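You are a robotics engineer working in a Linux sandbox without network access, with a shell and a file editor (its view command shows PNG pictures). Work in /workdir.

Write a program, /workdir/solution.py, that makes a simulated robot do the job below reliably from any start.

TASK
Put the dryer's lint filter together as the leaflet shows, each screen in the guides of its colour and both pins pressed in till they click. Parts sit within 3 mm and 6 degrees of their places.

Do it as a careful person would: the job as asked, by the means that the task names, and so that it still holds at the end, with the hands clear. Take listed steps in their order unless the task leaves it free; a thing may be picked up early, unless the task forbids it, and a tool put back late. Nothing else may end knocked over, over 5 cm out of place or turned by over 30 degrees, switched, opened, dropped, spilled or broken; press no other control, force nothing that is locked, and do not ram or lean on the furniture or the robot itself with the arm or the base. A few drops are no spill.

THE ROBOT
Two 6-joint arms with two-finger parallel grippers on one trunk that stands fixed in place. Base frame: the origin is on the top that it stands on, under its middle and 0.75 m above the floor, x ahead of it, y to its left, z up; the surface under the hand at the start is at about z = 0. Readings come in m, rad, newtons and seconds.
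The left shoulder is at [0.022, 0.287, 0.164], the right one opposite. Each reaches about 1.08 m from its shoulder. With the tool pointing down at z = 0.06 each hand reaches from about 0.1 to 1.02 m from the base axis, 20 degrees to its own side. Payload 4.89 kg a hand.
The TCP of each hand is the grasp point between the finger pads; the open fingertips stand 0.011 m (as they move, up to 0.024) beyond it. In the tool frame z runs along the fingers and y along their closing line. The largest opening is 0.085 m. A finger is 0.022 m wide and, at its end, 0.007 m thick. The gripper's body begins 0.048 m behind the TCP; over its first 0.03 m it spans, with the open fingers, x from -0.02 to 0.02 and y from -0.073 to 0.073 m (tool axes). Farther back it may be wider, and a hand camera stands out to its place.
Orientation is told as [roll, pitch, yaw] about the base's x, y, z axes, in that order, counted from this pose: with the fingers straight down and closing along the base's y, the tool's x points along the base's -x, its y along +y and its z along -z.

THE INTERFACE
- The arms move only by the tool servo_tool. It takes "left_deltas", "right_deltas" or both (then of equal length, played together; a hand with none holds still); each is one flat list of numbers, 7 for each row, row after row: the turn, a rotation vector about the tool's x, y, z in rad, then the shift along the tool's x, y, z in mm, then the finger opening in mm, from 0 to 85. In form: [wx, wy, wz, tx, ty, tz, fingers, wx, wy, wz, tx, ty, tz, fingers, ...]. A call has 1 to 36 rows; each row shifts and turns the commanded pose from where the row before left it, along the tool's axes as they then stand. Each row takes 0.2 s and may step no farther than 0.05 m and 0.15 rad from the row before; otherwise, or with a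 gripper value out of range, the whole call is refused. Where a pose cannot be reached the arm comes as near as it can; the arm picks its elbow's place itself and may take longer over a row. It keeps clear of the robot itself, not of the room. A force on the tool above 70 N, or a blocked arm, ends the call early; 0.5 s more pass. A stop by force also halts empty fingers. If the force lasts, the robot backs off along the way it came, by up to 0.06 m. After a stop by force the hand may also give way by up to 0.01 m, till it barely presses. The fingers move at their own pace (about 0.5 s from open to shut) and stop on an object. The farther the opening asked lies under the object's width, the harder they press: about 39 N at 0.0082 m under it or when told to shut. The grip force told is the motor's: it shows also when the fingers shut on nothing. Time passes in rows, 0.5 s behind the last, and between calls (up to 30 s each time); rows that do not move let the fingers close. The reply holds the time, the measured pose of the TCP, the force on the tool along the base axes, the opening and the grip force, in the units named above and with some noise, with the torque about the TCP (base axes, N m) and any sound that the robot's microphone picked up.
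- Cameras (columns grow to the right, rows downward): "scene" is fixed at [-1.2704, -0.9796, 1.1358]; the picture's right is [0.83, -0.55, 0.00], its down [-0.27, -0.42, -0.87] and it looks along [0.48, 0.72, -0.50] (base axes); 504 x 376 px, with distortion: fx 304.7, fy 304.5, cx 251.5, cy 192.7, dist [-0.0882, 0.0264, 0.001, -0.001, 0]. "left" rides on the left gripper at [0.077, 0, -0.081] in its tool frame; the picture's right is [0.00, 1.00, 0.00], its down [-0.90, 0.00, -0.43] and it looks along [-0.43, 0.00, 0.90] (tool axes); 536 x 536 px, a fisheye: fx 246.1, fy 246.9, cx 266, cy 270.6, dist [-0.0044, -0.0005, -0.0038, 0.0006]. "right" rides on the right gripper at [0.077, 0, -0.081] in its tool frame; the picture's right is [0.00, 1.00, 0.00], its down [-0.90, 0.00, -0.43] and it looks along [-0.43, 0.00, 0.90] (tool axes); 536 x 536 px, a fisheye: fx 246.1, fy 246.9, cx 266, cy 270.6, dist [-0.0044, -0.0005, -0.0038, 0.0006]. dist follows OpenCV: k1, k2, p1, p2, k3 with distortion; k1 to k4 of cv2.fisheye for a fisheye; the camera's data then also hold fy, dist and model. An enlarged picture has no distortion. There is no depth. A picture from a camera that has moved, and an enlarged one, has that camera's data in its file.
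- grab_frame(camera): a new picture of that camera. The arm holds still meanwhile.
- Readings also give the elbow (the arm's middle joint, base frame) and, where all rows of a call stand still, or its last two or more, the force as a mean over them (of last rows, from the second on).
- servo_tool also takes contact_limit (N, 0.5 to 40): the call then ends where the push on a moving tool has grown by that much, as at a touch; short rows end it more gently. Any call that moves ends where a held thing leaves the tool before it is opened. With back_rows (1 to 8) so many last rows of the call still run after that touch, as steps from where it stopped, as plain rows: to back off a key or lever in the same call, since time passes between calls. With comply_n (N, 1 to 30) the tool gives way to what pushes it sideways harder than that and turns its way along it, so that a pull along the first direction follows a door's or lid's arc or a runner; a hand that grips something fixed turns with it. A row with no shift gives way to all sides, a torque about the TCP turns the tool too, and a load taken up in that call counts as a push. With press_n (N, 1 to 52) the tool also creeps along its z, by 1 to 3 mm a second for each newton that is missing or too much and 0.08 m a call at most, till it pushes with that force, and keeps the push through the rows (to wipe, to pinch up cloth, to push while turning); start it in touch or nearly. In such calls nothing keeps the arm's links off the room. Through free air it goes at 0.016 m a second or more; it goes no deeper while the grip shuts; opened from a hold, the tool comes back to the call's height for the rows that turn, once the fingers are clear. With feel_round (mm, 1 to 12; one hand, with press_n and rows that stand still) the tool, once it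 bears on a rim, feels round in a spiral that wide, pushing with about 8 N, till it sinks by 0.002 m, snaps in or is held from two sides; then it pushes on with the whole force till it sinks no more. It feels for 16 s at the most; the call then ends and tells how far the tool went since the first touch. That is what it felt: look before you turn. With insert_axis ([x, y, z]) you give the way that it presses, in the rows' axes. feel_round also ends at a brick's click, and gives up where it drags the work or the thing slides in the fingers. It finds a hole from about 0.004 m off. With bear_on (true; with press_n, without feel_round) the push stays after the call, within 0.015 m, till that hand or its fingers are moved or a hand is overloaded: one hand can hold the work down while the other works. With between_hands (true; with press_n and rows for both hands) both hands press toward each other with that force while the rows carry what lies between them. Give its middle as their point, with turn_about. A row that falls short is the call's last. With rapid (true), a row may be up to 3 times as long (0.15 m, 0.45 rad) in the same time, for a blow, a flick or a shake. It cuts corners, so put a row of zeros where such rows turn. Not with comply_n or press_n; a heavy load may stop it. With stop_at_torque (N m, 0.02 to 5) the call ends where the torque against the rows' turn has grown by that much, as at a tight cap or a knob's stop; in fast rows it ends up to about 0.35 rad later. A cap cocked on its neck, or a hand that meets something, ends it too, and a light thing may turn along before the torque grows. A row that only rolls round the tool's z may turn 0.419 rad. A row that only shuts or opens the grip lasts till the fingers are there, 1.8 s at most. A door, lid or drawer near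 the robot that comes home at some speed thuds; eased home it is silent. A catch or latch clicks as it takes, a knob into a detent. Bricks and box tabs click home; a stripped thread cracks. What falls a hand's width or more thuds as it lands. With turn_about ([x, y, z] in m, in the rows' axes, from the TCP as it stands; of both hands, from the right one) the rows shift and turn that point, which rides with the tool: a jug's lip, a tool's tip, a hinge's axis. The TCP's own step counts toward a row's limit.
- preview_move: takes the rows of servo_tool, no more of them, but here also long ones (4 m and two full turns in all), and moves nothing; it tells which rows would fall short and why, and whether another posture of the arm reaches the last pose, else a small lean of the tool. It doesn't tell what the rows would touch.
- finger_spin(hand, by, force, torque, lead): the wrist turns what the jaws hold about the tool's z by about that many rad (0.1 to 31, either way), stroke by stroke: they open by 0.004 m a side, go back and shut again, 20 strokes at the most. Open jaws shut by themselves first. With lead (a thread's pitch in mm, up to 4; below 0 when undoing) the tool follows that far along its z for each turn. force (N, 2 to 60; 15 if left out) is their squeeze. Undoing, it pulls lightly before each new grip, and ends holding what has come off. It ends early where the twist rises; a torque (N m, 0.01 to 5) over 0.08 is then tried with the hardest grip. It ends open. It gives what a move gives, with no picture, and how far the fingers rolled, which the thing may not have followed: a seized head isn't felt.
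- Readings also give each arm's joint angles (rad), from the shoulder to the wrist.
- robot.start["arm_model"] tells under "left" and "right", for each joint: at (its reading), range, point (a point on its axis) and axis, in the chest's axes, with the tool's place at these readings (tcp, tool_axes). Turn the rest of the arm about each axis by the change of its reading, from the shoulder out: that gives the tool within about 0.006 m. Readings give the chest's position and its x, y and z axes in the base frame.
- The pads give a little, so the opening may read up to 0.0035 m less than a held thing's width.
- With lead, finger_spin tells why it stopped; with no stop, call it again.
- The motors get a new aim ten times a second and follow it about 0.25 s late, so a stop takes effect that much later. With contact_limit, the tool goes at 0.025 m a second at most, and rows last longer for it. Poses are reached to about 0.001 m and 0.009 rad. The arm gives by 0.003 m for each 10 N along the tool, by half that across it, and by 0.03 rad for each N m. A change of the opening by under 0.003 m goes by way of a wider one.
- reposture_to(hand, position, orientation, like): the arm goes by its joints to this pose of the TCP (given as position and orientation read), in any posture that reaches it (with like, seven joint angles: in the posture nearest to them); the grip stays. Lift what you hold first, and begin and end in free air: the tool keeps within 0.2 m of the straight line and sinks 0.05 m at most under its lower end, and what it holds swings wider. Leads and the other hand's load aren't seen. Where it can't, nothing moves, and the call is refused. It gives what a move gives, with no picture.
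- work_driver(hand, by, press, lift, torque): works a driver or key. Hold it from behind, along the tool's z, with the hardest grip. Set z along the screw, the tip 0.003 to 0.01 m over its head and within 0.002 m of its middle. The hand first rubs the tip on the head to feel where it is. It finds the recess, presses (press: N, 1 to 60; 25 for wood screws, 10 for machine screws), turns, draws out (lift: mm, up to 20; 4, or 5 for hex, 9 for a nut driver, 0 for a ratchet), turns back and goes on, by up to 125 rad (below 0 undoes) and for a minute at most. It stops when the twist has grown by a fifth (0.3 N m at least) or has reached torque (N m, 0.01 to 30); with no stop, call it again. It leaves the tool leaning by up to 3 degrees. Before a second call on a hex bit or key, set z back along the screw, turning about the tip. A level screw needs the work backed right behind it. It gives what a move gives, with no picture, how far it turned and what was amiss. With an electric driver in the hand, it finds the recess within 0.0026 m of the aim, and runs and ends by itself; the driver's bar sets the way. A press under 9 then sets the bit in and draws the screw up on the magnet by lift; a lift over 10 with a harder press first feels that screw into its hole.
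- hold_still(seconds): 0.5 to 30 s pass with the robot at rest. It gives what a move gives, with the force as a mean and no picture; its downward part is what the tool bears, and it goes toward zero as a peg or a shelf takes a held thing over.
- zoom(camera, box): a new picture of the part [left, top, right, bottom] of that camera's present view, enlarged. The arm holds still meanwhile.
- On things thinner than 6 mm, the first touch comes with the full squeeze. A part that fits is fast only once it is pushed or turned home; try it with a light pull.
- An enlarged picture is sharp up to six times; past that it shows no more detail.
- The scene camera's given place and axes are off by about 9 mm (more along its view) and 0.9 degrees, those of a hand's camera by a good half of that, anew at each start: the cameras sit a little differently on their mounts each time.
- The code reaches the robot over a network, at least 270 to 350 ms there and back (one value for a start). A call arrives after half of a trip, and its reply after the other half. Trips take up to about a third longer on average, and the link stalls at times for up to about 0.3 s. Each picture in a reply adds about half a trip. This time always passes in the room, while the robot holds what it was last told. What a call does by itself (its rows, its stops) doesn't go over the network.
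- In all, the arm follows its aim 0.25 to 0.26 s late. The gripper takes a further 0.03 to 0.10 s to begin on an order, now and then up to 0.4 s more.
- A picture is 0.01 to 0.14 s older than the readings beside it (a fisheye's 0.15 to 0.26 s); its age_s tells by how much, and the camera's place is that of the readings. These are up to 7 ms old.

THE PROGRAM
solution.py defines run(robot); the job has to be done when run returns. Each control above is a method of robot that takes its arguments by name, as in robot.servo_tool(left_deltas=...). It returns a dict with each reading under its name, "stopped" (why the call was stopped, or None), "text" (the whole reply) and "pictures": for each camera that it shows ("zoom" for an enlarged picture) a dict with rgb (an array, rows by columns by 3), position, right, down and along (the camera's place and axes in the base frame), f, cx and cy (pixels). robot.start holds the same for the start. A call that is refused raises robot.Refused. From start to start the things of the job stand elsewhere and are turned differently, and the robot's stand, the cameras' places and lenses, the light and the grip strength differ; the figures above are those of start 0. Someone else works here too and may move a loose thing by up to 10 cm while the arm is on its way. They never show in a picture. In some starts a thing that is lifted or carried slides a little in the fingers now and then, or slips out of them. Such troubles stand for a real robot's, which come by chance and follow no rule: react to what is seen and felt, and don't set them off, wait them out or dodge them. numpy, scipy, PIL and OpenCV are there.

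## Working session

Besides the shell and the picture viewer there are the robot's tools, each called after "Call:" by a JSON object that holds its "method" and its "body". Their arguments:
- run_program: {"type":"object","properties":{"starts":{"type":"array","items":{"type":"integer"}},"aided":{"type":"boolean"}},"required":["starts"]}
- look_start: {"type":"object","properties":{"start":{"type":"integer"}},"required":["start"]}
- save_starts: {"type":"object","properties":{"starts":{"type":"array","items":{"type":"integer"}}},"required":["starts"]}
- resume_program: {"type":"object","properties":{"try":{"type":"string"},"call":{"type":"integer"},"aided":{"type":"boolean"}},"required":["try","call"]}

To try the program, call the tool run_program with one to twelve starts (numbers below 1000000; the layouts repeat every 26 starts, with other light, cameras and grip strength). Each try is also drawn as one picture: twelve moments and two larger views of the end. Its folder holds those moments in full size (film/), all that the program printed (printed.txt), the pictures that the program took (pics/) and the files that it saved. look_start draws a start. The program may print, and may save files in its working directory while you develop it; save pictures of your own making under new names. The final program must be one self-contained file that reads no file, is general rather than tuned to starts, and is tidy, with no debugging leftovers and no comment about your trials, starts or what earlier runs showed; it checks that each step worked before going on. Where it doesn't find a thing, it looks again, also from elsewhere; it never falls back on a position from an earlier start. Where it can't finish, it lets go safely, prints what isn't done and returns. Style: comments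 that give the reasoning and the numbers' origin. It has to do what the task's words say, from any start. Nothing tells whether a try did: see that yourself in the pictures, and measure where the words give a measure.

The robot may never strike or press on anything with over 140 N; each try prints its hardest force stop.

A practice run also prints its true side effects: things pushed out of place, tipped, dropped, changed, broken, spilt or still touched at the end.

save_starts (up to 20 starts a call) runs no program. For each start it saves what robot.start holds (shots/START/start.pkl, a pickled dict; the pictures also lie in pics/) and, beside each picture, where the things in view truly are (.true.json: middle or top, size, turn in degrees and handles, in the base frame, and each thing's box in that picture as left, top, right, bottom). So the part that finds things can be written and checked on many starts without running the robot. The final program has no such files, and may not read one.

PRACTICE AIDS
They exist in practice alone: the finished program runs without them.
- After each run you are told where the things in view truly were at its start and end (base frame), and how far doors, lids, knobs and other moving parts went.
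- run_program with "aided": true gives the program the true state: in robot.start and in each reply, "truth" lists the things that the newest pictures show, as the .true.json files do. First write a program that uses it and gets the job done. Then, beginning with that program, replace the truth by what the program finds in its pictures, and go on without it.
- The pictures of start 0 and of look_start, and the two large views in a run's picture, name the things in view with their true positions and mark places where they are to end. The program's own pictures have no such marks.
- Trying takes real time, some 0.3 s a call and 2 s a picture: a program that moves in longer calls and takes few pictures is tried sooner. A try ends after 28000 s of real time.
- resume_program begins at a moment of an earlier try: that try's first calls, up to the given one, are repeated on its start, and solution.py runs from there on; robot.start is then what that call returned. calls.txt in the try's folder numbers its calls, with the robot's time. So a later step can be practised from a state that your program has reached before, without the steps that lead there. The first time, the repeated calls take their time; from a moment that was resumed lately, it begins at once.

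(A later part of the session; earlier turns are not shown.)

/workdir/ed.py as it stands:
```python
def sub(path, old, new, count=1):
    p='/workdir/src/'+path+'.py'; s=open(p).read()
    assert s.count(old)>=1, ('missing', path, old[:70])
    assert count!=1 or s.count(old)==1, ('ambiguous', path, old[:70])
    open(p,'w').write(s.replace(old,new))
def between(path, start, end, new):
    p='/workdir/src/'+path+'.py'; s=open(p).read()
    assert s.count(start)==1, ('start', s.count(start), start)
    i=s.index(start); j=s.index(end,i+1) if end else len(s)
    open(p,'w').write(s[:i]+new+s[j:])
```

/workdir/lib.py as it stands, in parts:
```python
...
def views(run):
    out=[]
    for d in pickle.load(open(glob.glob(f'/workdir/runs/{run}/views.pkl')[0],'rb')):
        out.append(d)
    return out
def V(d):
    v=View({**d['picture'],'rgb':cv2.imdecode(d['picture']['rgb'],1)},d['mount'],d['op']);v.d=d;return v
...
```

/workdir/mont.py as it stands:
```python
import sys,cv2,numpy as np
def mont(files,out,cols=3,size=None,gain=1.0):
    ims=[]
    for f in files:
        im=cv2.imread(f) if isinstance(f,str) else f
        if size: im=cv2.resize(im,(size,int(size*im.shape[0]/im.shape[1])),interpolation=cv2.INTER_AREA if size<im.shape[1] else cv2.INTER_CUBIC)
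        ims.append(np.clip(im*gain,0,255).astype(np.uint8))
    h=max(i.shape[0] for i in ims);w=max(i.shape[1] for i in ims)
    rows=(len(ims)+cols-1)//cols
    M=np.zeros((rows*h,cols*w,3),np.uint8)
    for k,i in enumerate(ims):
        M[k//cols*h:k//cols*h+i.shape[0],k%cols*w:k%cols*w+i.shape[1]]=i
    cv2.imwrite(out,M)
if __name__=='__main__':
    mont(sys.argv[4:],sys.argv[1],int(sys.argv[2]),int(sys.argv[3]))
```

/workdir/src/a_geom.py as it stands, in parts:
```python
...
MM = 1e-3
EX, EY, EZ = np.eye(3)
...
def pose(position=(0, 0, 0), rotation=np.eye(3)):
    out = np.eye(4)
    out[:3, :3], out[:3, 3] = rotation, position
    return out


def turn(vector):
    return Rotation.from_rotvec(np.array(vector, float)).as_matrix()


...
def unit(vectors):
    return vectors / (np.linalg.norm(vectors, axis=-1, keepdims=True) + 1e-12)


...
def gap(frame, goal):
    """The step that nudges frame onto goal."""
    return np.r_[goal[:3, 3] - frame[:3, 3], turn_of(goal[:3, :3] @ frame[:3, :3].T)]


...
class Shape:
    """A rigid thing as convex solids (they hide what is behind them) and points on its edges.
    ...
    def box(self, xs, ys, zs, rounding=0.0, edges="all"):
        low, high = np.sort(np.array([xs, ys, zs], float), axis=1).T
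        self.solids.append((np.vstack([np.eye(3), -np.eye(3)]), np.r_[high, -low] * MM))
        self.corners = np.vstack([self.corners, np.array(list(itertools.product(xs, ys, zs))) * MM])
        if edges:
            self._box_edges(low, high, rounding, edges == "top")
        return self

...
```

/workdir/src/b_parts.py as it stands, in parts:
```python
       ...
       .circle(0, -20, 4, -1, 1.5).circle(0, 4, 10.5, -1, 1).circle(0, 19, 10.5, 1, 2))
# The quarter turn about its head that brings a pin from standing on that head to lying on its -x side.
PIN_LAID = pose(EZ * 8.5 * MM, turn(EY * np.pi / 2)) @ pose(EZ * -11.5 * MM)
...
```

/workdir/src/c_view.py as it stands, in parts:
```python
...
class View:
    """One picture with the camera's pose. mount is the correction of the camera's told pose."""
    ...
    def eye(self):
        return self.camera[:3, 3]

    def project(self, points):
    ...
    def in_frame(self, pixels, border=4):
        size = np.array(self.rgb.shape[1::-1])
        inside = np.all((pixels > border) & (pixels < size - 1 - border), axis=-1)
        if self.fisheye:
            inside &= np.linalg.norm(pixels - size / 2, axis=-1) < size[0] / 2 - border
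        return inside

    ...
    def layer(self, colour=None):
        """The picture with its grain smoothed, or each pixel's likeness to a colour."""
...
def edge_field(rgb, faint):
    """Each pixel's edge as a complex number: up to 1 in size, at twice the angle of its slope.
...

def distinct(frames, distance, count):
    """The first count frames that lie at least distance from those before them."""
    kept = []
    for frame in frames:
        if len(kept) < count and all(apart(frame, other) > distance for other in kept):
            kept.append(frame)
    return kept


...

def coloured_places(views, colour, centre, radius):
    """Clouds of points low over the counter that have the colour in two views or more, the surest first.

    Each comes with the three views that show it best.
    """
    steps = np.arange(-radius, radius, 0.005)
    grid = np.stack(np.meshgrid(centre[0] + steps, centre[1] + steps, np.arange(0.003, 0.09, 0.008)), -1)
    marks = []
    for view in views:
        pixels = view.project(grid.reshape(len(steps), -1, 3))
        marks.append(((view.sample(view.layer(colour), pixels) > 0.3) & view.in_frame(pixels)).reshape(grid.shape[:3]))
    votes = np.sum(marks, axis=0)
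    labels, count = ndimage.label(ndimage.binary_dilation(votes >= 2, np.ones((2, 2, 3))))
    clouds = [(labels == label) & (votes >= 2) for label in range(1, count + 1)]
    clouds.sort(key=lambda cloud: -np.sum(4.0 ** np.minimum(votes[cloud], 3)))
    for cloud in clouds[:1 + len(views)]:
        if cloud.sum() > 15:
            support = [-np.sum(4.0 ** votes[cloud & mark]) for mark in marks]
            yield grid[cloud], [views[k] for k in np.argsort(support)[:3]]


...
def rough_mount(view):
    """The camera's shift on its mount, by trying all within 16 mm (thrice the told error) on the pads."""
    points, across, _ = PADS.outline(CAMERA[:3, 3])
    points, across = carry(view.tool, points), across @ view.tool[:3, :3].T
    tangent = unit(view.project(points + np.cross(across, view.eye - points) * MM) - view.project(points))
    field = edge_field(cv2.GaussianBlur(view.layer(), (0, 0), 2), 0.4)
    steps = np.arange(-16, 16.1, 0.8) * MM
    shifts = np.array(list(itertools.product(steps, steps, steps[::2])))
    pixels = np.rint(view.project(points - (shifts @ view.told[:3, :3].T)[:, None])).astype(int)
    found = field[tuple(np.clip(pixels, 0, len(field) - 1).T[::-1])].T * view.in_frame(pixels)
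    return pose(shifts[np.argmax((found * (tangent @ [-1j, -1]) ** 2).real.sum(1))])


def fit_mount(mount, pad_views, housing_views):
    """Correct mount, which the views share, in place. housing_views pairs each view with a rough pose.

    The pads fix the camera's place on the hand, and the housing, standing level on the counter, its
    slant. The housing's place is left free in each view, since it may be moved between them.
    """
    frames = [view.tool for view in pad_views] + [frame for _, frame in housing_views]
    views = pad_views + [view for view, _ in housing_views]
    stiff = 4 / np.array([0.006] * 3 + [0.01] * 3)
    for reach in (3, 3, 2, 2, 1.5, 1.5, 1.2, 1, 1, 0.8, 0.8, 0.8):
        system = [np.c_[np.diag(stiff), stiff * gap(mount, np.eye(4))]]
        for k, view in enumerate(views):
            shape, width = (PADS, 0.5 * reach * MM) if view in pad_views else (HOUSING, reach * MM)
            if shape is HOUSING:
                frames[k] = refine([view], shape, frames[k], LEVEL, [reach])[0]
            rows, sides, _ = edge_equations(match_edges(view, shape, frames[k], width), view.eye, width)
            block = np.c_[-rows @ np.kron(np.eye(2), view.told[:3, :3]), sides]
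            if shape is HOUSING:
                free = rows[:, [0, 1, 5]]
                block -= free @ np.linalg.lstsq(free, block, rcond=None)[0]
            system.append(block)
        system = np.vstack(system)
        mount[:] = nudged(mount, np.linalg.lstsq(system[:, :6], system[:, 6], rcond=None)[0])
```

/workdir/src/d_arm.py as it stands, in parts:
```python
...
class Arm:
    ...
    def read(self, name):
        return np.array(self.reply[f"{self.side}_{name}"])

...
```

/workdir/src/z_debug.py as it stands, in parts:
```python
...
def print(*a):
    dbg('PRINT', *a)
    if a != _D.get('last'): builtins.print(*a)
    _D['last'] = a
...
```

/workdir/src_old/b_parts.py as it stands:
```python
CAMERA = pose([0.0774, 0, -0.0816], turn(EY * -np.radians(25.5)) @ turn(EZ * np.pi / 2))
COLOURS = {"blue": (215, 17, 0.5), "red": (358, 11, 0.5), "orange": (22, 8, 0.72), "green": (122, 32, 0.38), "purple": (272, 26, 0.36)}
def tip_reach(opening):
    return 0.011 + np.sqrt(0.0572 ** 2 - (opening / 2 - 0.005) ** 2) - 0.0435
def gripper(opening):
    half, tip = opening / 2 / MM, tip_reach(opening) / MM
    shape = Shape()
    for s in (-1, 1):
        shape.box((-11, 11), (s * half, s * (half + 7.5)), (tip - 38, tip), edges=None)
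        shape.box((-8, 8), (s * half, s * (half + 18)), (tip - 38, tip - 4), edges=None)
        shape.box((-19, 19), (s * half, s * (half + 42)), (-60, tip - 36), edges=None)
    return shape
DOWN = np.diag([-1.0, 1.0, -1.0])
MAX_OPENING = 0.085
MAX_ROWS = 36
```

View /workdir/v/a.png

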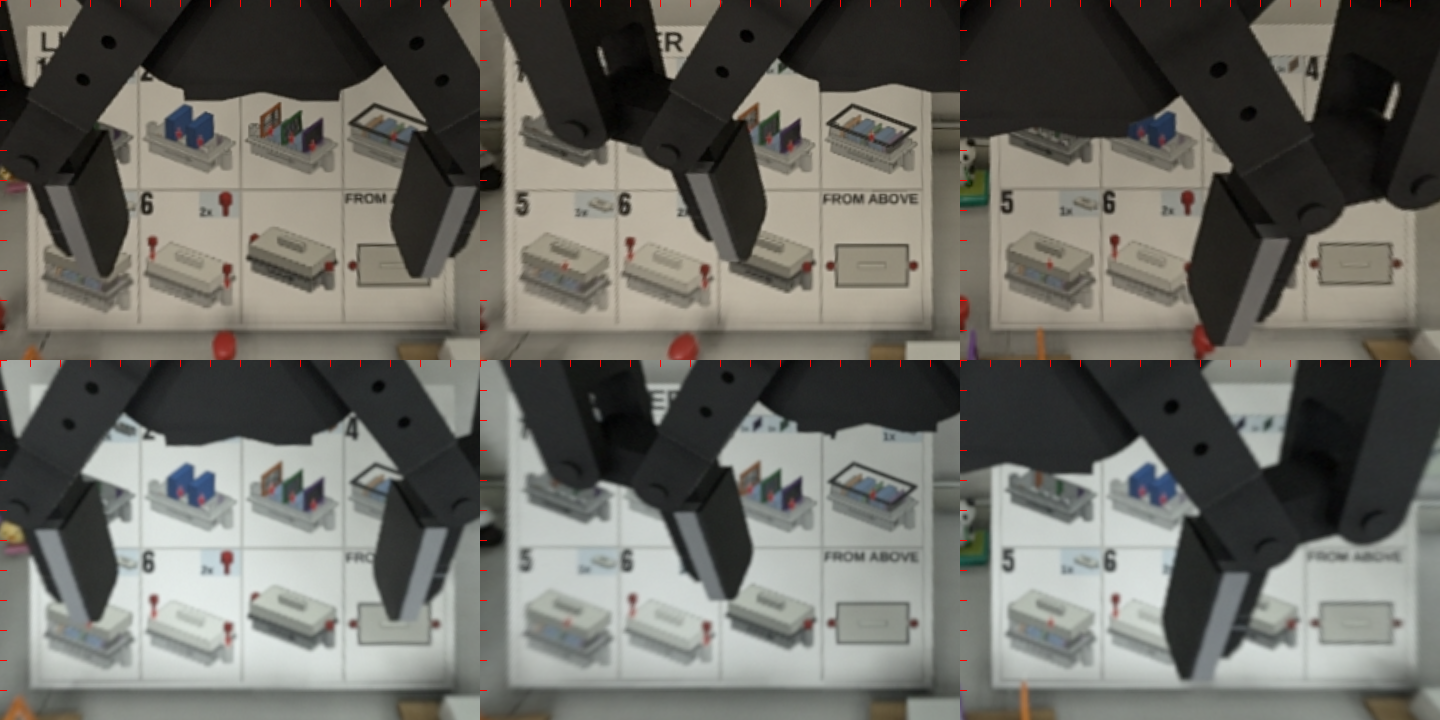

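```bash
cd /workdir && python3 - <<'E'
from ed import *
sub('b_parts','''# The quarter turn about its head''','''# The leaflet on its stand: x goes into the print, which leans back by 30 degrees. Its rules and
# borders, as (y, z) of their two ends, serve to find it; the fingers hide its upper part.
LEAFLET = Shape().box((0, 60), (-212, 212), (-10, 305), edges=None)
LEAFLET_LEAN = turn(EY * np.radians(30))
LEAFLET_LINES = ([((y, 10), (y, 190)) for y in (-212, -102, 0, 102, 212)]
                 + [((10 * side, z), (200 * side, z)) for z in (0, 141) for side in (-1, 1)])
# The quarter turn about its head''')
sub('c_view','''def distinct(''','''def edge_support(view, points, directions, blur):
    """From -1 to 1 for each point: whether the picture has an edge there that runs along its direction."""
    field = edge_field(cv2.GaussianBlur(view.layer(), (0, 0), blur), 0.2 * blur)
    pixels = view.project(points)
    tangent = unit(view.project(points + directions * MM) - pixels)
    columns, rows = np.moveaxis(np.clip(np.rint(pixels), 0, len(field) - 1).astype(int), -1, 0)
    return (field[rows, columns] * (tangent @ [-1j, -1]) ** 2).real * view.in_frame(pixels)


def distinct(''')
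between('c_view',"    tangent = unit(view.project(points + np.cross(across, view.eye","def fit_mount",'''    steps = np.arange(-16, 16.1, 0.8) * MM
    shifts = np.array(list(itertools.product(steps, steps, steps[::2])))
    along = unit(np.cross(across, view.eye - points))
    support = [edge_support(view, points - (some @ view.told[:3, :3].T)[:, None], along, 2).sum(1)
               for some in np.array_split(shifts, 12)]
    return pose(shifts[np.argmax(np.concatenate(support))])


''')
sub('c_view','''def coloured_places(''','''def find_leaflet(views, centre):
    """The pose of the leaflet, which faces the robot from behind centre, by a coarse and a fine search; or None."""
    ends = np.pad(np.array(LEAFLET_LINES) * MM, ((0, 0), (0, 0), (1, 0)))
    points = np.concatenate([np.linspace(*line, 7) for line in ends])
    directions = np.repeat(unit(ends[:, 1] - ends[:, 0]), 7, axis=0)
    best, found = 0, pose(centre + 0.22 * EX, LEAFLET_LEAN)
    for span, step, swing in ((0.26, 0.007, 0.15), (0.008, 0.002, 0.03)):
        steps = np.arange(-span, span + MM, step)
        places = found[:3, 3] + np.array(list(itertools.product(steps, steps, [0])))
        for rotation in turn(EZ * np.linspace(-swing, swing, 7)[:, None]) @ found[:3, :3]:
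            support = np.mean([edge_support(view, places[:, None] + points @ rotation.T, directions @ rotation.T, 1)
                               for view in views], axis=(0, 2))
            if support.max() > best:
                best, found = support.max(), pose(places[support.argmax()], rotation)
    dbg("leaflet", found, best)  # DBG
    return found if best > 0.15 else None


def coloured_places(''')
E
cat > t20.py <<'E'
from lib import *
import re,ast,os
def dbg(*a): print(gap(pose(c*np.array([1,1,0])-.0965*EX,LEAFLET_LEAN),a[1])[[0,1,5]]*[1e3,1e3,57.3],yaw+90,round(a[2],3),end=' ')
lay=re.findall(r'leaflet (\[.*?\]) \[.*?\] (\S+)',open('lay.txt').read())
import lib; lib.dbg=dbg
for run in sorted(glob.glob('runs/01[134]_*/views.pkl')):
    run=run.split('/')[1]; D=views(run); c,yaw=lay[int(run.split('start')[1])%26]; c=np.array(ast.literal_eval(c)); yaw=float(yaw)
    ids=[i for i,d in enumerate(D) if d['picture'].get('model')=='fisheye' and i>6][:3]
    vs=[V(D[i]) for i in ids]; t=time.time(); print(run,end=' ')
    H=[d['fits']['housing'][0] for d in D[:ids[0]] if 'housing' in d['fits']][-1]
    find_leaflet(vs,H[:3,3]); print(round(time.time()-t,1),end=' ');t=time.time()
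    v=View(V(D[0]).picture,np.eye(4)); print((rough_mount(v)[:3,3]-D[0]['mount'][:3,3])*1e3,round(time.time()-t,1))
E
python3 t20.py
```

```text
011_start0 [ 2.205  -1.9116  0.    ] 0.0 0.465 4.7 [-1.705   0.2278  1.016 ] 1.4
011_start1 [ 4.2752 -1.9878  0.    ] 0.0 0.504 4.5 [-0.124  -0.2285  0.5635] 1.7
011_start2 [ 1.0816 -0.9511  0.    ] 0.0 0.57 4.5 [-0.1476 -1.0519 -0.0504] 1.3
011_start4 [ 3.2339 -2.979   0.    ] 0.0 0.453 4.4 [ 0.6011 -0.6306  0.0076] 1.1
013_start15 [3.8859 0.3714 0.    ] 0.0 0.489 3.9 [-0.6747 -0.5512  0.5178] 1.2
013_start19 [ 2.3231 -2.4291  0.573 ] 1.0 0.583 4.2 [-0.6171 -0.4012  0.247 ] 1.2
013_start22 [ 3.5709 -1.0109  0.    ] 0.0 0.495 4.6 [-1.2351 -0.6629  0.0922] 1.3
013_start24 [ 5.7835 -2.1741  0.    ] 0.0 0.467 5.1 [-1.1237 -0.0632 -0.6526] 1.4
013_start3 [ 3.5529 -1.1588  0.    ] 0.0 0.53 4.7 [-1.1933 -0.4034  0.9631] 1.4
013_start38 [ 2.5299 -2.0558  0.    ] 0.0 0.492 4.5 [-1.7547 -0.3206  0.0255] 1.3
013_start6 [ 3.5148 -1.3437  0.    ] 0.0 0.495 4.3 [ 0.6654 -0.2848  1.1127] 1.5
013_start7 [ 2.5232 -3.438   0.    ] 0.0 0.56 5.1 [ 0.6803 -1.5053  0.2916] 1.3
014_start10 [ 2.8709 -0.1659  0.573 ] 0.0 0.478 4.0 [-0.1252 -1.1128  0.5794] 1.1
014_start13 [ 5.8152 -1.6967 -0.573 ] 0.0 0.487 4.3 [0.6124 0.5584 0.6229] 1.2
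014_start14 [ 3.1172 -0.302   0.    ] 0.0 0.57 4.2 [ 0.6003 -1.0927  0.8492] 1.1
014_start15 [3.9296 0.2546 0.    ] 0.0 0.484 4.1 [-0.5101 -0.4763  0.5921] 1.2
014_start21 [ 4.3178 -0.5166  0.    ] 0.0 0.508 4.3 [-0.1865 -0.0665  0.7368] 1.3
014_start9 [ 2.0543 -3.1168  0.573 ] 0.0 0.509 4.0 [-0.0603 -0.2804  0.1476] 1.3
```

```bash
cd /workdir; ls; wc -l src/*; cat src/a_geom.py src/b_parts.py
```

```text
audit.py
build.sh
ed.py
lay.py
lay.txt
lg.sh
lib.py
m006.pkl
m18.npy
mall.pkl
mall2.pkl
mont.py
pics
runs
shots
show.py
solution.py
src
src_013
src_old
start0
t1.py
t10.py
t11.py
t12.py
t13.py
t14.py
t15.py
t16.py
t17.py
t18.py
t19.py
t2.py
t20.py
t3.py
t4.py
t5.py
t6.py
t7.py
t8.py
t9.py
v
  190 src/a_geom.py
  183 src/b_parts.py
  384 src/c_view.py
  181 src/d_arm.py
  289 src/e_scene.py
  391 src/f_job.py
   75 src/z_debug.py
 1693 total
import contextlib
import functools
import itertools
import re

import cv2
import numpy as np
from numpy.linalg import inv
from scipy import ndimage
from scipy.spatial import ConvexHull
from scipy.spatial.transform import Rotation

MM = 1e-3
EX, EY, EZ = np.eye(3)


# ---------------------------------------------------------------- poses (4 x 4, metres)

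def pose(position=(0, 0, 0), rotation=np.eye(3)):
    out = np.eye(4)
    out[:3, :3], out[:3, 3] = rotation, position
    return out


def turn(vector):
    return Rotation.from_rotvec(np.array(vector, float)).as_matrix()


def turn_of(rotation):
    return Rotation.from_matrix(np.array(rotation[:3, :3])).as_rotvec()


def carry(frame, points):
    return points @ frame[:3, :3].T + frame[:3, 3]


def unit(vectors):
    return vectors / (np.linalg.norm(vectors, axis=-1, keepdims=True) + 1e-12)


def shifted(frame, step):
    return pose(frame[:3, 3] + step, frame[:3, :3])


def at_height(frame, z):
    return shifted(frame, EZ * (z - frame[2, 3]))


def nudged(frame, step):
    """The frame shifted by step[:3] and turned about its own origin by step[3:] (outer axes)."""
    return pose(frame[:3, 3] + step[:3], turn(step[3:]) @ frame[:3, :3])


def gap(frame, goal):
    """The step that nudges frame onto goal."""
    return np.r_[goal[:3, 3] - frame[:3, 3], turn_of(goal[:3, :3] @ frame[:3, :3].T)]


def apart(frame, other):
    return np.linalg.norm(frame[:3, 3] - other[:3, 3])


def askew(frame, other):
    return np.linalg.norm(gap(frame, other)[3:])


def wrap(angle):
    return (angle + np.pi) % (2 * np.pi) - np.pi


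# ---------------------------------------------------------------- shapes

class Shape:
    """A rigid thing as convex solids (they hide what is behind them) and points on its edges.

    The builders take millimetres. An edge point carries the normals of the two faces that meet
    there and the edge's rounding, so the outline can be worked out for any point of view.
    """

    def __init__(self, colour=None):
        self.colour = colour
        self.solids = []
        self.corners = np.zeros((0, 3))
        self.edges = np.zeros((0, 10))

    def edge(self, point, first, second, rounding=0.0):
        self.edges = np.vstack([self.edges, np.r_[np.asarray(point) * MM, first, second, rounding * MM]])

    def _line(self, start, end, first, second, rounding):
        # A point every 4 mm; the last millimetres are left out because corners are rounded.
        length = np.linalg.norm(end - start)
        count = max(1, int(length / 4))
        for share in (np.arange(count) + 0.5) / count:
            along = rounding + share * (length - 2 * rounding)
            self.edge(start + (end - start) * along / length, first, second, rounding)

    def _box_edges(self, low, high, rounding, top_only, hole_axis=None):
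        for run in range(3):
            a, b = (run + 1) % 3, (run + 2) % 3
            for sign_a, sign_b in itertools.product((-1, 1), repeat=2):
                side = sign_a * np.eye(3)[a] + sign_b * np.eye(3)[b]
                if run == hole_axis or (top_only and side[2] <= 0):
                    continue
                start = np.where(side > 0, high, low)
                end = np.where(np.arange(3) == run, high, start)
                normals = [side * np.eye(3)[k] * (1 if hole_axis in (None, k) else -1) for k in (a, b)]
                self._line(start, end, *normals, rounding)

    def box(self, xs, ys, zs, rounding=0.0, edges="all"):
        low, high = np.sort(np.array([xs, ys, zs], float), axis=1).T
        self.solids.append((np.vstack([np.eye(3), -np.eye(3)]), np.r_[high, -low] * MM))
        self.corners = np.vstack([self.corners, np.array(list(itertools.product(xs, ys, zs))) * MM])
        if edges:
            self._box_edges(low, high, rounding, edges == "top")
        return self

    def ring(self, xs, ys, zs, bars, rounding=0.0, edges="all"):
        """A box with a window through it; bars is the width left on each axis, 0 on the window's."""
        spans, bars = np.array([xs, ys, zs], float), np.array(bars, float)
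        for axis in np.flatnonzero(bars):
            for end, sign in ((0, 1), (1, -1)):
                bar = spans.copy()
                bar[axis] = spans[axis, end], spans[axis, end] + sign * bars[axis]
                self.box(*bar, edges=None)
        low, high = spans.T
        self._box_edges(low, high, rounding, edges == "top")
        self._box_edges(low + bars, high - bars, rounding, edges == "top", int(np.argmin(bars)))
        return self

    def circle(self, x, z, radius, face, rounding=0.0, hole=False):
        for angle in np.linspace(0, 2 * np.pi, max(12, int(3 * radius)), endpoint=False):
            out = turn(EZ * angle) @ EX
            self.edge(np.array([x, 0, z]) + radius * out, face * EZ, -out if hole else out, rounding)
        return self

    def post(self, x, zs, radius, sides=False):
        """An upright cylinder, taken as a prism of 24 faces."""
        angles = np.linspace(0, 2 * np.pi, 24, endpoint=False)
        outs = np.c_[np.cos(angles), np.sin(angles), np.zeros(24)]
        self.solids.append((np.vstack([outs, EZ, -EZ]), np.r_[radius + outs[:, 0] * x, zs[1], -zs[0]] * MM))
        for z in zs:
            self.corners = np.vstack([self.corners, (outs[::2] * radius + [x, 0, z]) * MM])
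        if sides:
            for first, second in zip(outs, np.roll(outs, 1, axis=0)):
                for z in np.arange(zs[0] + 3, zs[1] - 2, 2.0):
                    self.edge(unit(first + second) * radius + [x, 0, z], first, second)
        return self

    def add(self, other, z):
        """Take in another shape with its origin at height z."""
        rise = EZ * z * MM
        self.solids += [(normals, offsets + normals @ rise) for normals, offsets in other.solids]
        self.corners = np.vstack([self.corners, other.corners + rise])
        self.edges = np.vstack([self.edges, other.edges + np.r_[rise, np.zeros(7)]])
        return self

    def extent(self):
        return np.abs(self.corners).max(0)

    def outline(self, eye):
        """Edge points that face the eye: place, direction across the edge, and whether on the silhouette."""
        point, first, second, rounding = np.split(self.edges, [3, 6, 9], axis=1)
        sight = unit(eye - point)
        facing = np.c_[np.sum(first * sight, 1), np.sum(second * sight, 1)] > 0
        rim = facing[:, 0] != facing[:, 1]
        crease = facing.all(1) & (np.sum(first * second, 1) < 0.5)
        across = unit(np.cross(np.cross(first, second), sight))
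        across *= np.sign(np.sum(across * (first + second), 1) + 1e-9)[:, None]
        point = point + rounding * (np.where(rim[:, None], across, unit(first + second)) - first - second)
        keep = rim if self.colour else rim | crease
        return point[keep], across[keep], rim[keep]

    def hides(self, points, eye, margin=0.0):
        """Which points lie behind (or in) the solids grown by margin, seen from the eye."""
        hidden = np.zeros(len(points), bool)
        for normals, offsets in self.solids:
            room = offsets + margin - points @ normals.T
            rate = (eye - points) @ normals.T
            share = room / np.where(np.abs(rate) < 1e-9, 1e-9, rate)
            enter = np.where(rate <= -1e-9, share, 0).max(1)
            leave = np.where(rate > -1e-9, share, 1).min(1)
            hidden |= np.maximum(enter, 0) < np.minimum(leave, 1)
        return hidden

    def distance(self, points):
        """How far each point is outside the nearest solid (a lower bound; below 0 inside)."""
        return np.min([(points @ normals.T - offsets).max(1) for normals, offsets in self.solids], axis=0)


# ---------------------------------------------------------------- the hand and the parts
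# Sizes are in mm. Those of the hand come from the robot's description, those of the parts and of
# the fingers' backs were measured on enlarged pictures.

DOWN = np.diag([-1.0, 1.0, -1.0])
CAMERA = pose([0.0774, 0, -0.0816], turn(EY * -np.radians(25.5)) @ turn(EZ * np.pi / 2))
MAX_OPENING = 0.085
MAX_ROWS = 36
BOARD = 8 * MM
# The force that counts as a touch (N): five times the noise of the readings.
TOUCH = 3.5

# Hue, its spread (degrees) and least saturation. Orange is told from wood by its saturation.
COLOURS = {"blue": (215, 17, 0.5), "red": (358, 11, 0.5), "orange": (22, 8, 0.72),
           "green": (122, 32, 0.38), "purple": (272, 26, 0.36)}


def tip_reach(opening):
    """How far the fingertips stand beyond the TCP: they swing on 57 mm links, from 11 to 24 mm."""
    return np.sqrt(0.0572 ** 2 - (opening / 2 - 0.005) ** 2) - 0.0325


@functools.cache
def gripper(opening):
    half, tip = opening / 2 / MM, tip_reach(opening) / MM
    shape = Shape().box((-20, 20), (-73, 73), (-78, -48))
    for side in (-1, 1):
        for width, thick, first, last in ((11, 7.5, 0, 38), (7, 12, 7, 18), (7, 16, 18, 38), (19, 32, 38, 72)):
            shape.box((-width, width), (side * half, side * (half + thick)), (tip - last, tip - first))
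    return shape


def pad_edges():
    """What the camera sees of the wide open pads: far edge, tip, and the light stripe on the near side."""
    shape = Shape()
    for side in (-1, 1):
        flip, out = np.array([1, side, 1]), side * EY
        for start, end, first, second in (((-10.7, 42.7, -20), (-10.7, 42.7, 5), -EX, -out),
                                          ((-6, 42.7, 11.2), (6, 42.7, 11.2), EZ, -out),
                                          ((10.7, 44.5, -24), (10.7, 44.5, 6), EX, -out),
                                          ((10.7, 49.7, -24), (10.7, 49.7, 2), EX, out),
                                          ((10.7, 45, -26), (10.7, 49.3, -26), EX, -EZ)):
            for point in np.linspace(start, end, 10):
                shape.edge(point * flip, first, second)
    return shape


def housing_shape():
    """Origin under its middle, x from the orange guides to the purple ones."""
    shape = Shape().ring((-84, 84), (-44, 44), (0, 52), (4, 4, 0), 0.5, "top")
    shape.ring((-94, 94), (-54, 54), (34, 40), (10, 10, 0), 0.5)
    for end in (-1, 1):
        shape.post(106 * end, (0, 46), 12, sides=True)
        shape.circle(106 * end, 46, 12, 1).circle(106 * end, 46, 4.6, 1, hole=True)
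        for side in (-1, 1):
            for guide in (-60, 0, 60):
                shape.box((guide + 2.7 * side, guide + 6.6 * side), (34 * end, 41 * end), (7, 52), 0.7, "top")
            for bay in (-30, 30):
                shape.box((bay + 13 * side, bay + 16 * side), (16 * end, 30 * end), (7, 29), 0.7, "top")
    return shape


def cover_shape():
    shape = Shape().box((-89, 89), (-49, 49), (0, 29), 0.5).box((-35, 35), (-7, 7), (29, 47), 2.5, "top")
    for end in (-1, 1):
        shape.post(106 * end, (0, 6), 12).circle(106 * end, 6, 12, 1).circle(106 * end, 6, 5.4, 1, hole=True)
    return shape


def screen_shape(colour):
    shape = Shape(colour).ring((-2, 2), (-39, 39), (-31, 31), (0, 6, 10), 0.7)
    # In the fingers it is seen edge-on, where only its corners tell how it sits: they get more points.
    for x, y, z in itertools.product((-0.9, -0.4, 0.4, 0.9), (-1, 1), (-1, 1)):
        shape.edge((x, 39 * y, 31 * z), y * EY, z * EZ, 0.7)
    return shape


# Points on the hand behind the fingers (its body and the camera), and round a joint of the wrist.
BULK = (Shape().box((-34, 34), (-34, 34), (-190, -85)).box((30, 100), (-23, 23), (-112, -70)).edges[::3, :3])
JOINT = 0.058 * unit(np.array([step for step in itertools.product((-1, 0, 1), repeat=3) if any(step)], float))
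PADS, HOUSING, COVER = pad_edges(), housing_shape(), cover_shape()
FOAM = Shape("blue").box((-12, 12), (-39, 39), (-30, 30), 2.5)
SEAL = Shape("black").ring((-92.5, 92.5), (-52.5, 52.5), (-3, 3), (7, 7, 0), 0.8)
PIN = (Shape("red").post(0, (-20, 4), 4, sides=True).post(0, (4, 19), 10.5, sides=True)
       .circle(0, -20, 4, -1, 1.5).circle(0, 4, 10.5, -1, 1).circle(0, 19, 10.5, 1, 2))
# The leaflet on its stand: x goes into the print, which leans back by 30 degrees. Its rules and
# borders, as (y, z) of their two ends, serve to find it; the fingers hide its upper part.
LEAFLET = Shape().box((0, 60), (-212, 212), (-10, 305), edges=None)
LEAFLET_LEAN = turn(EY * np.radians(30))
LEAFLET_LINES = ([((y, 10), (y, 190)) for y in (-212, -102, 0, 102, 212)]
                 + [((10 * side, z), (200 * side, z)) for z in (0, 141) for side in (-1, 1)])
# The quarter turn about its head that brings a pin from standing on that head to lying on its -x side.
PIN_LAID = pose(EZ * 8.5 * MM, turn(EY * np.pi / 2)) @ pose(EZ * -11.5 * MM)
CLOSED = Shape().add(HOUSING, 0).add(SEAL, 43).add(COVER, 46)


# ---------------------------------------------------------------- the leaflet

class Grasp:
    """A way to hold a part: the tool's pose in the part's frame.

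    The fingers close along closing on width, with their tips at tip (mm), and point down the part
    but for lean (degrees). They still hold if they get spare mm less deep. cost ranks the ways.
    """

    def __init__(self, closing, way, width, tip, lean, spare, cost):
        self.width, self.spare, self.cost = width * MM, spare * MM, cost
        along = turn(closing * np.radians(lean)) @ -EZ
        self.tool = pose(np.array(tip) * MM - tip_reach(self.width) * along,
                         np.c_[np.cross(way * closing, along), way * closing, along])
        # 8 mm a side covers any error of the pictures; 2.5 mm a side is all the room between the blocks.
        self.wide, self.loose = min(self.width + 16 * MM, MAX_OPENING), self.width + 5 * MM
        # Fingers that point up the part can't seat it; they can only lay it down for another grasp.
        self.halfway = lean > 90


def grasps(closing, width, tip, leans, spare, cost=0.0):
    return [Grasp(closing, way, width, tip, lean, spare, cost) for lean in leans for way in (-1, 1)]


def lying_grasps(width, low, height, spare):
    """Slanted holds on a part that lies on its -x side, so that a quarter turn of the hand stands it up.

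    The lower corner of the pads, 11 mm from their middle, comes down to low (mm) under the part's axis.
    """
    return [grasp for lean in (25, 35, 45, 55, 65)
            for grasp in grasps(EY, width, (11 * np.cos(np.radians(lean)) - low, 0, height), [lean], spare, 3.0)]


class Part:
    """A part and its seat in the housing (mm).

    depth is its way from the first edge that it may meet down to the seat; it is guided well enough
    to be let go from fall above the seat. spins are the turns about its upright that change nothing,
    twins all such turns.
    """

    def __init__(self, name, shape, seat, depth, fall, holds, spins=2, reversible=True):
        self.name, self.shape, self.grasps = name, shape, holds
        self.seat, self.depth, self.fall = pose(np.array(seat) * MM), depth * MM, fall * MM
        self.spins = [pose(rotation=turn(EZ * 2 * np.pi * k / spins)) for k in range(spins)]
        self.twins = self.spins + [spin @ pose(rotation=turn(EX * np.pi)) for spin in self.spins if reversible]
        self.frame = None
        self.placed = False

    def over(self, height):
        """Its pose on the way in, counted from the seat."""
        return pose(EZ * height)

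    def error(self, frame, goal):
        """The step from frame to goal, for the twin of frame that needs the least turn."""
        return min((gap(frame @ twin, goal) for twin in self.twins), key=lambda step: np.linalg.norm(step[3:]))


class Seal(Part):
    def over(self, height):
        """The far bar goes first, 4 degrees down, and is drawn against the rim as it sinks.

        So each short bar in turn has most of the 3 mm of play, where a level frame has half of it.
        """
        bar = pose(EX * 0.089)
        return pose([3 * MM - 0.18 * height, 0, height]) @ bar @ pose(rotation=turn(EY * -0.07)) @ inv(bar)


def leaflet():
    """The parts in the leaflet's order: foam blocks, screens, seal frame, cover, pins."""
    slight, steep = (0, -15, 15), (0, -15, 15, -30, 30, -45, 45)
    foam = (grasps(EX, 24, (0, 0, 5), steep, 10) + grasps(EY, 78, (0, 0, 10), steep[:5], 6, 2.0)
            + lying_grasps(78, 9, 9, 7))
    screen = grasps(EX, 4, (0, 0, 14), steep, 7) + lying_grasps(78, 1.4, 14, 1.5)
    # The seal is held by a short bar, because the blocks leave no room for a finger at the long ones.
    seal = grasps(EX, 7, (89, 0, -4), slight, 3) + grasps(EX, 7, (89, 0, -1), [0], 1, 2.0)
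    cover = grasps(EY, 14, (0, 0, 31), [0], 5) + grasps(EY, 14, (0, 0, 34), slight[1:], 3)
    pin = (grasps(EY, 21, (0, 0, 5), steep[:5], 5) + lying_grasps(21, 9, 4, 4)
           + grasps(EY, 21, (-2, 0, 10), [135], 3, 6.0))
    return [*(Part("foam block", FOAM, (x, 0, 37), 45, 20, foam) for x in (-30, 30)),
            *(Part(f"{colour} screen", screen_shape(colour), (x, 0, 38), 45, 24, screen)
              for colour, x in (("orange", -60), ("green", 0), ("purple", 60))),
            Seal("seal frame", SEAL, (0, 0, 43), 25, 16, seal),
            Part("cover", COVER, (0, 0, 46), 6, 2.5, cover, reversible=False),
            *(Part("pin", PIN, (x, 0, 48), 24, 14, pin, spins=24, reversible=False) for x in (-106, 106))]
```

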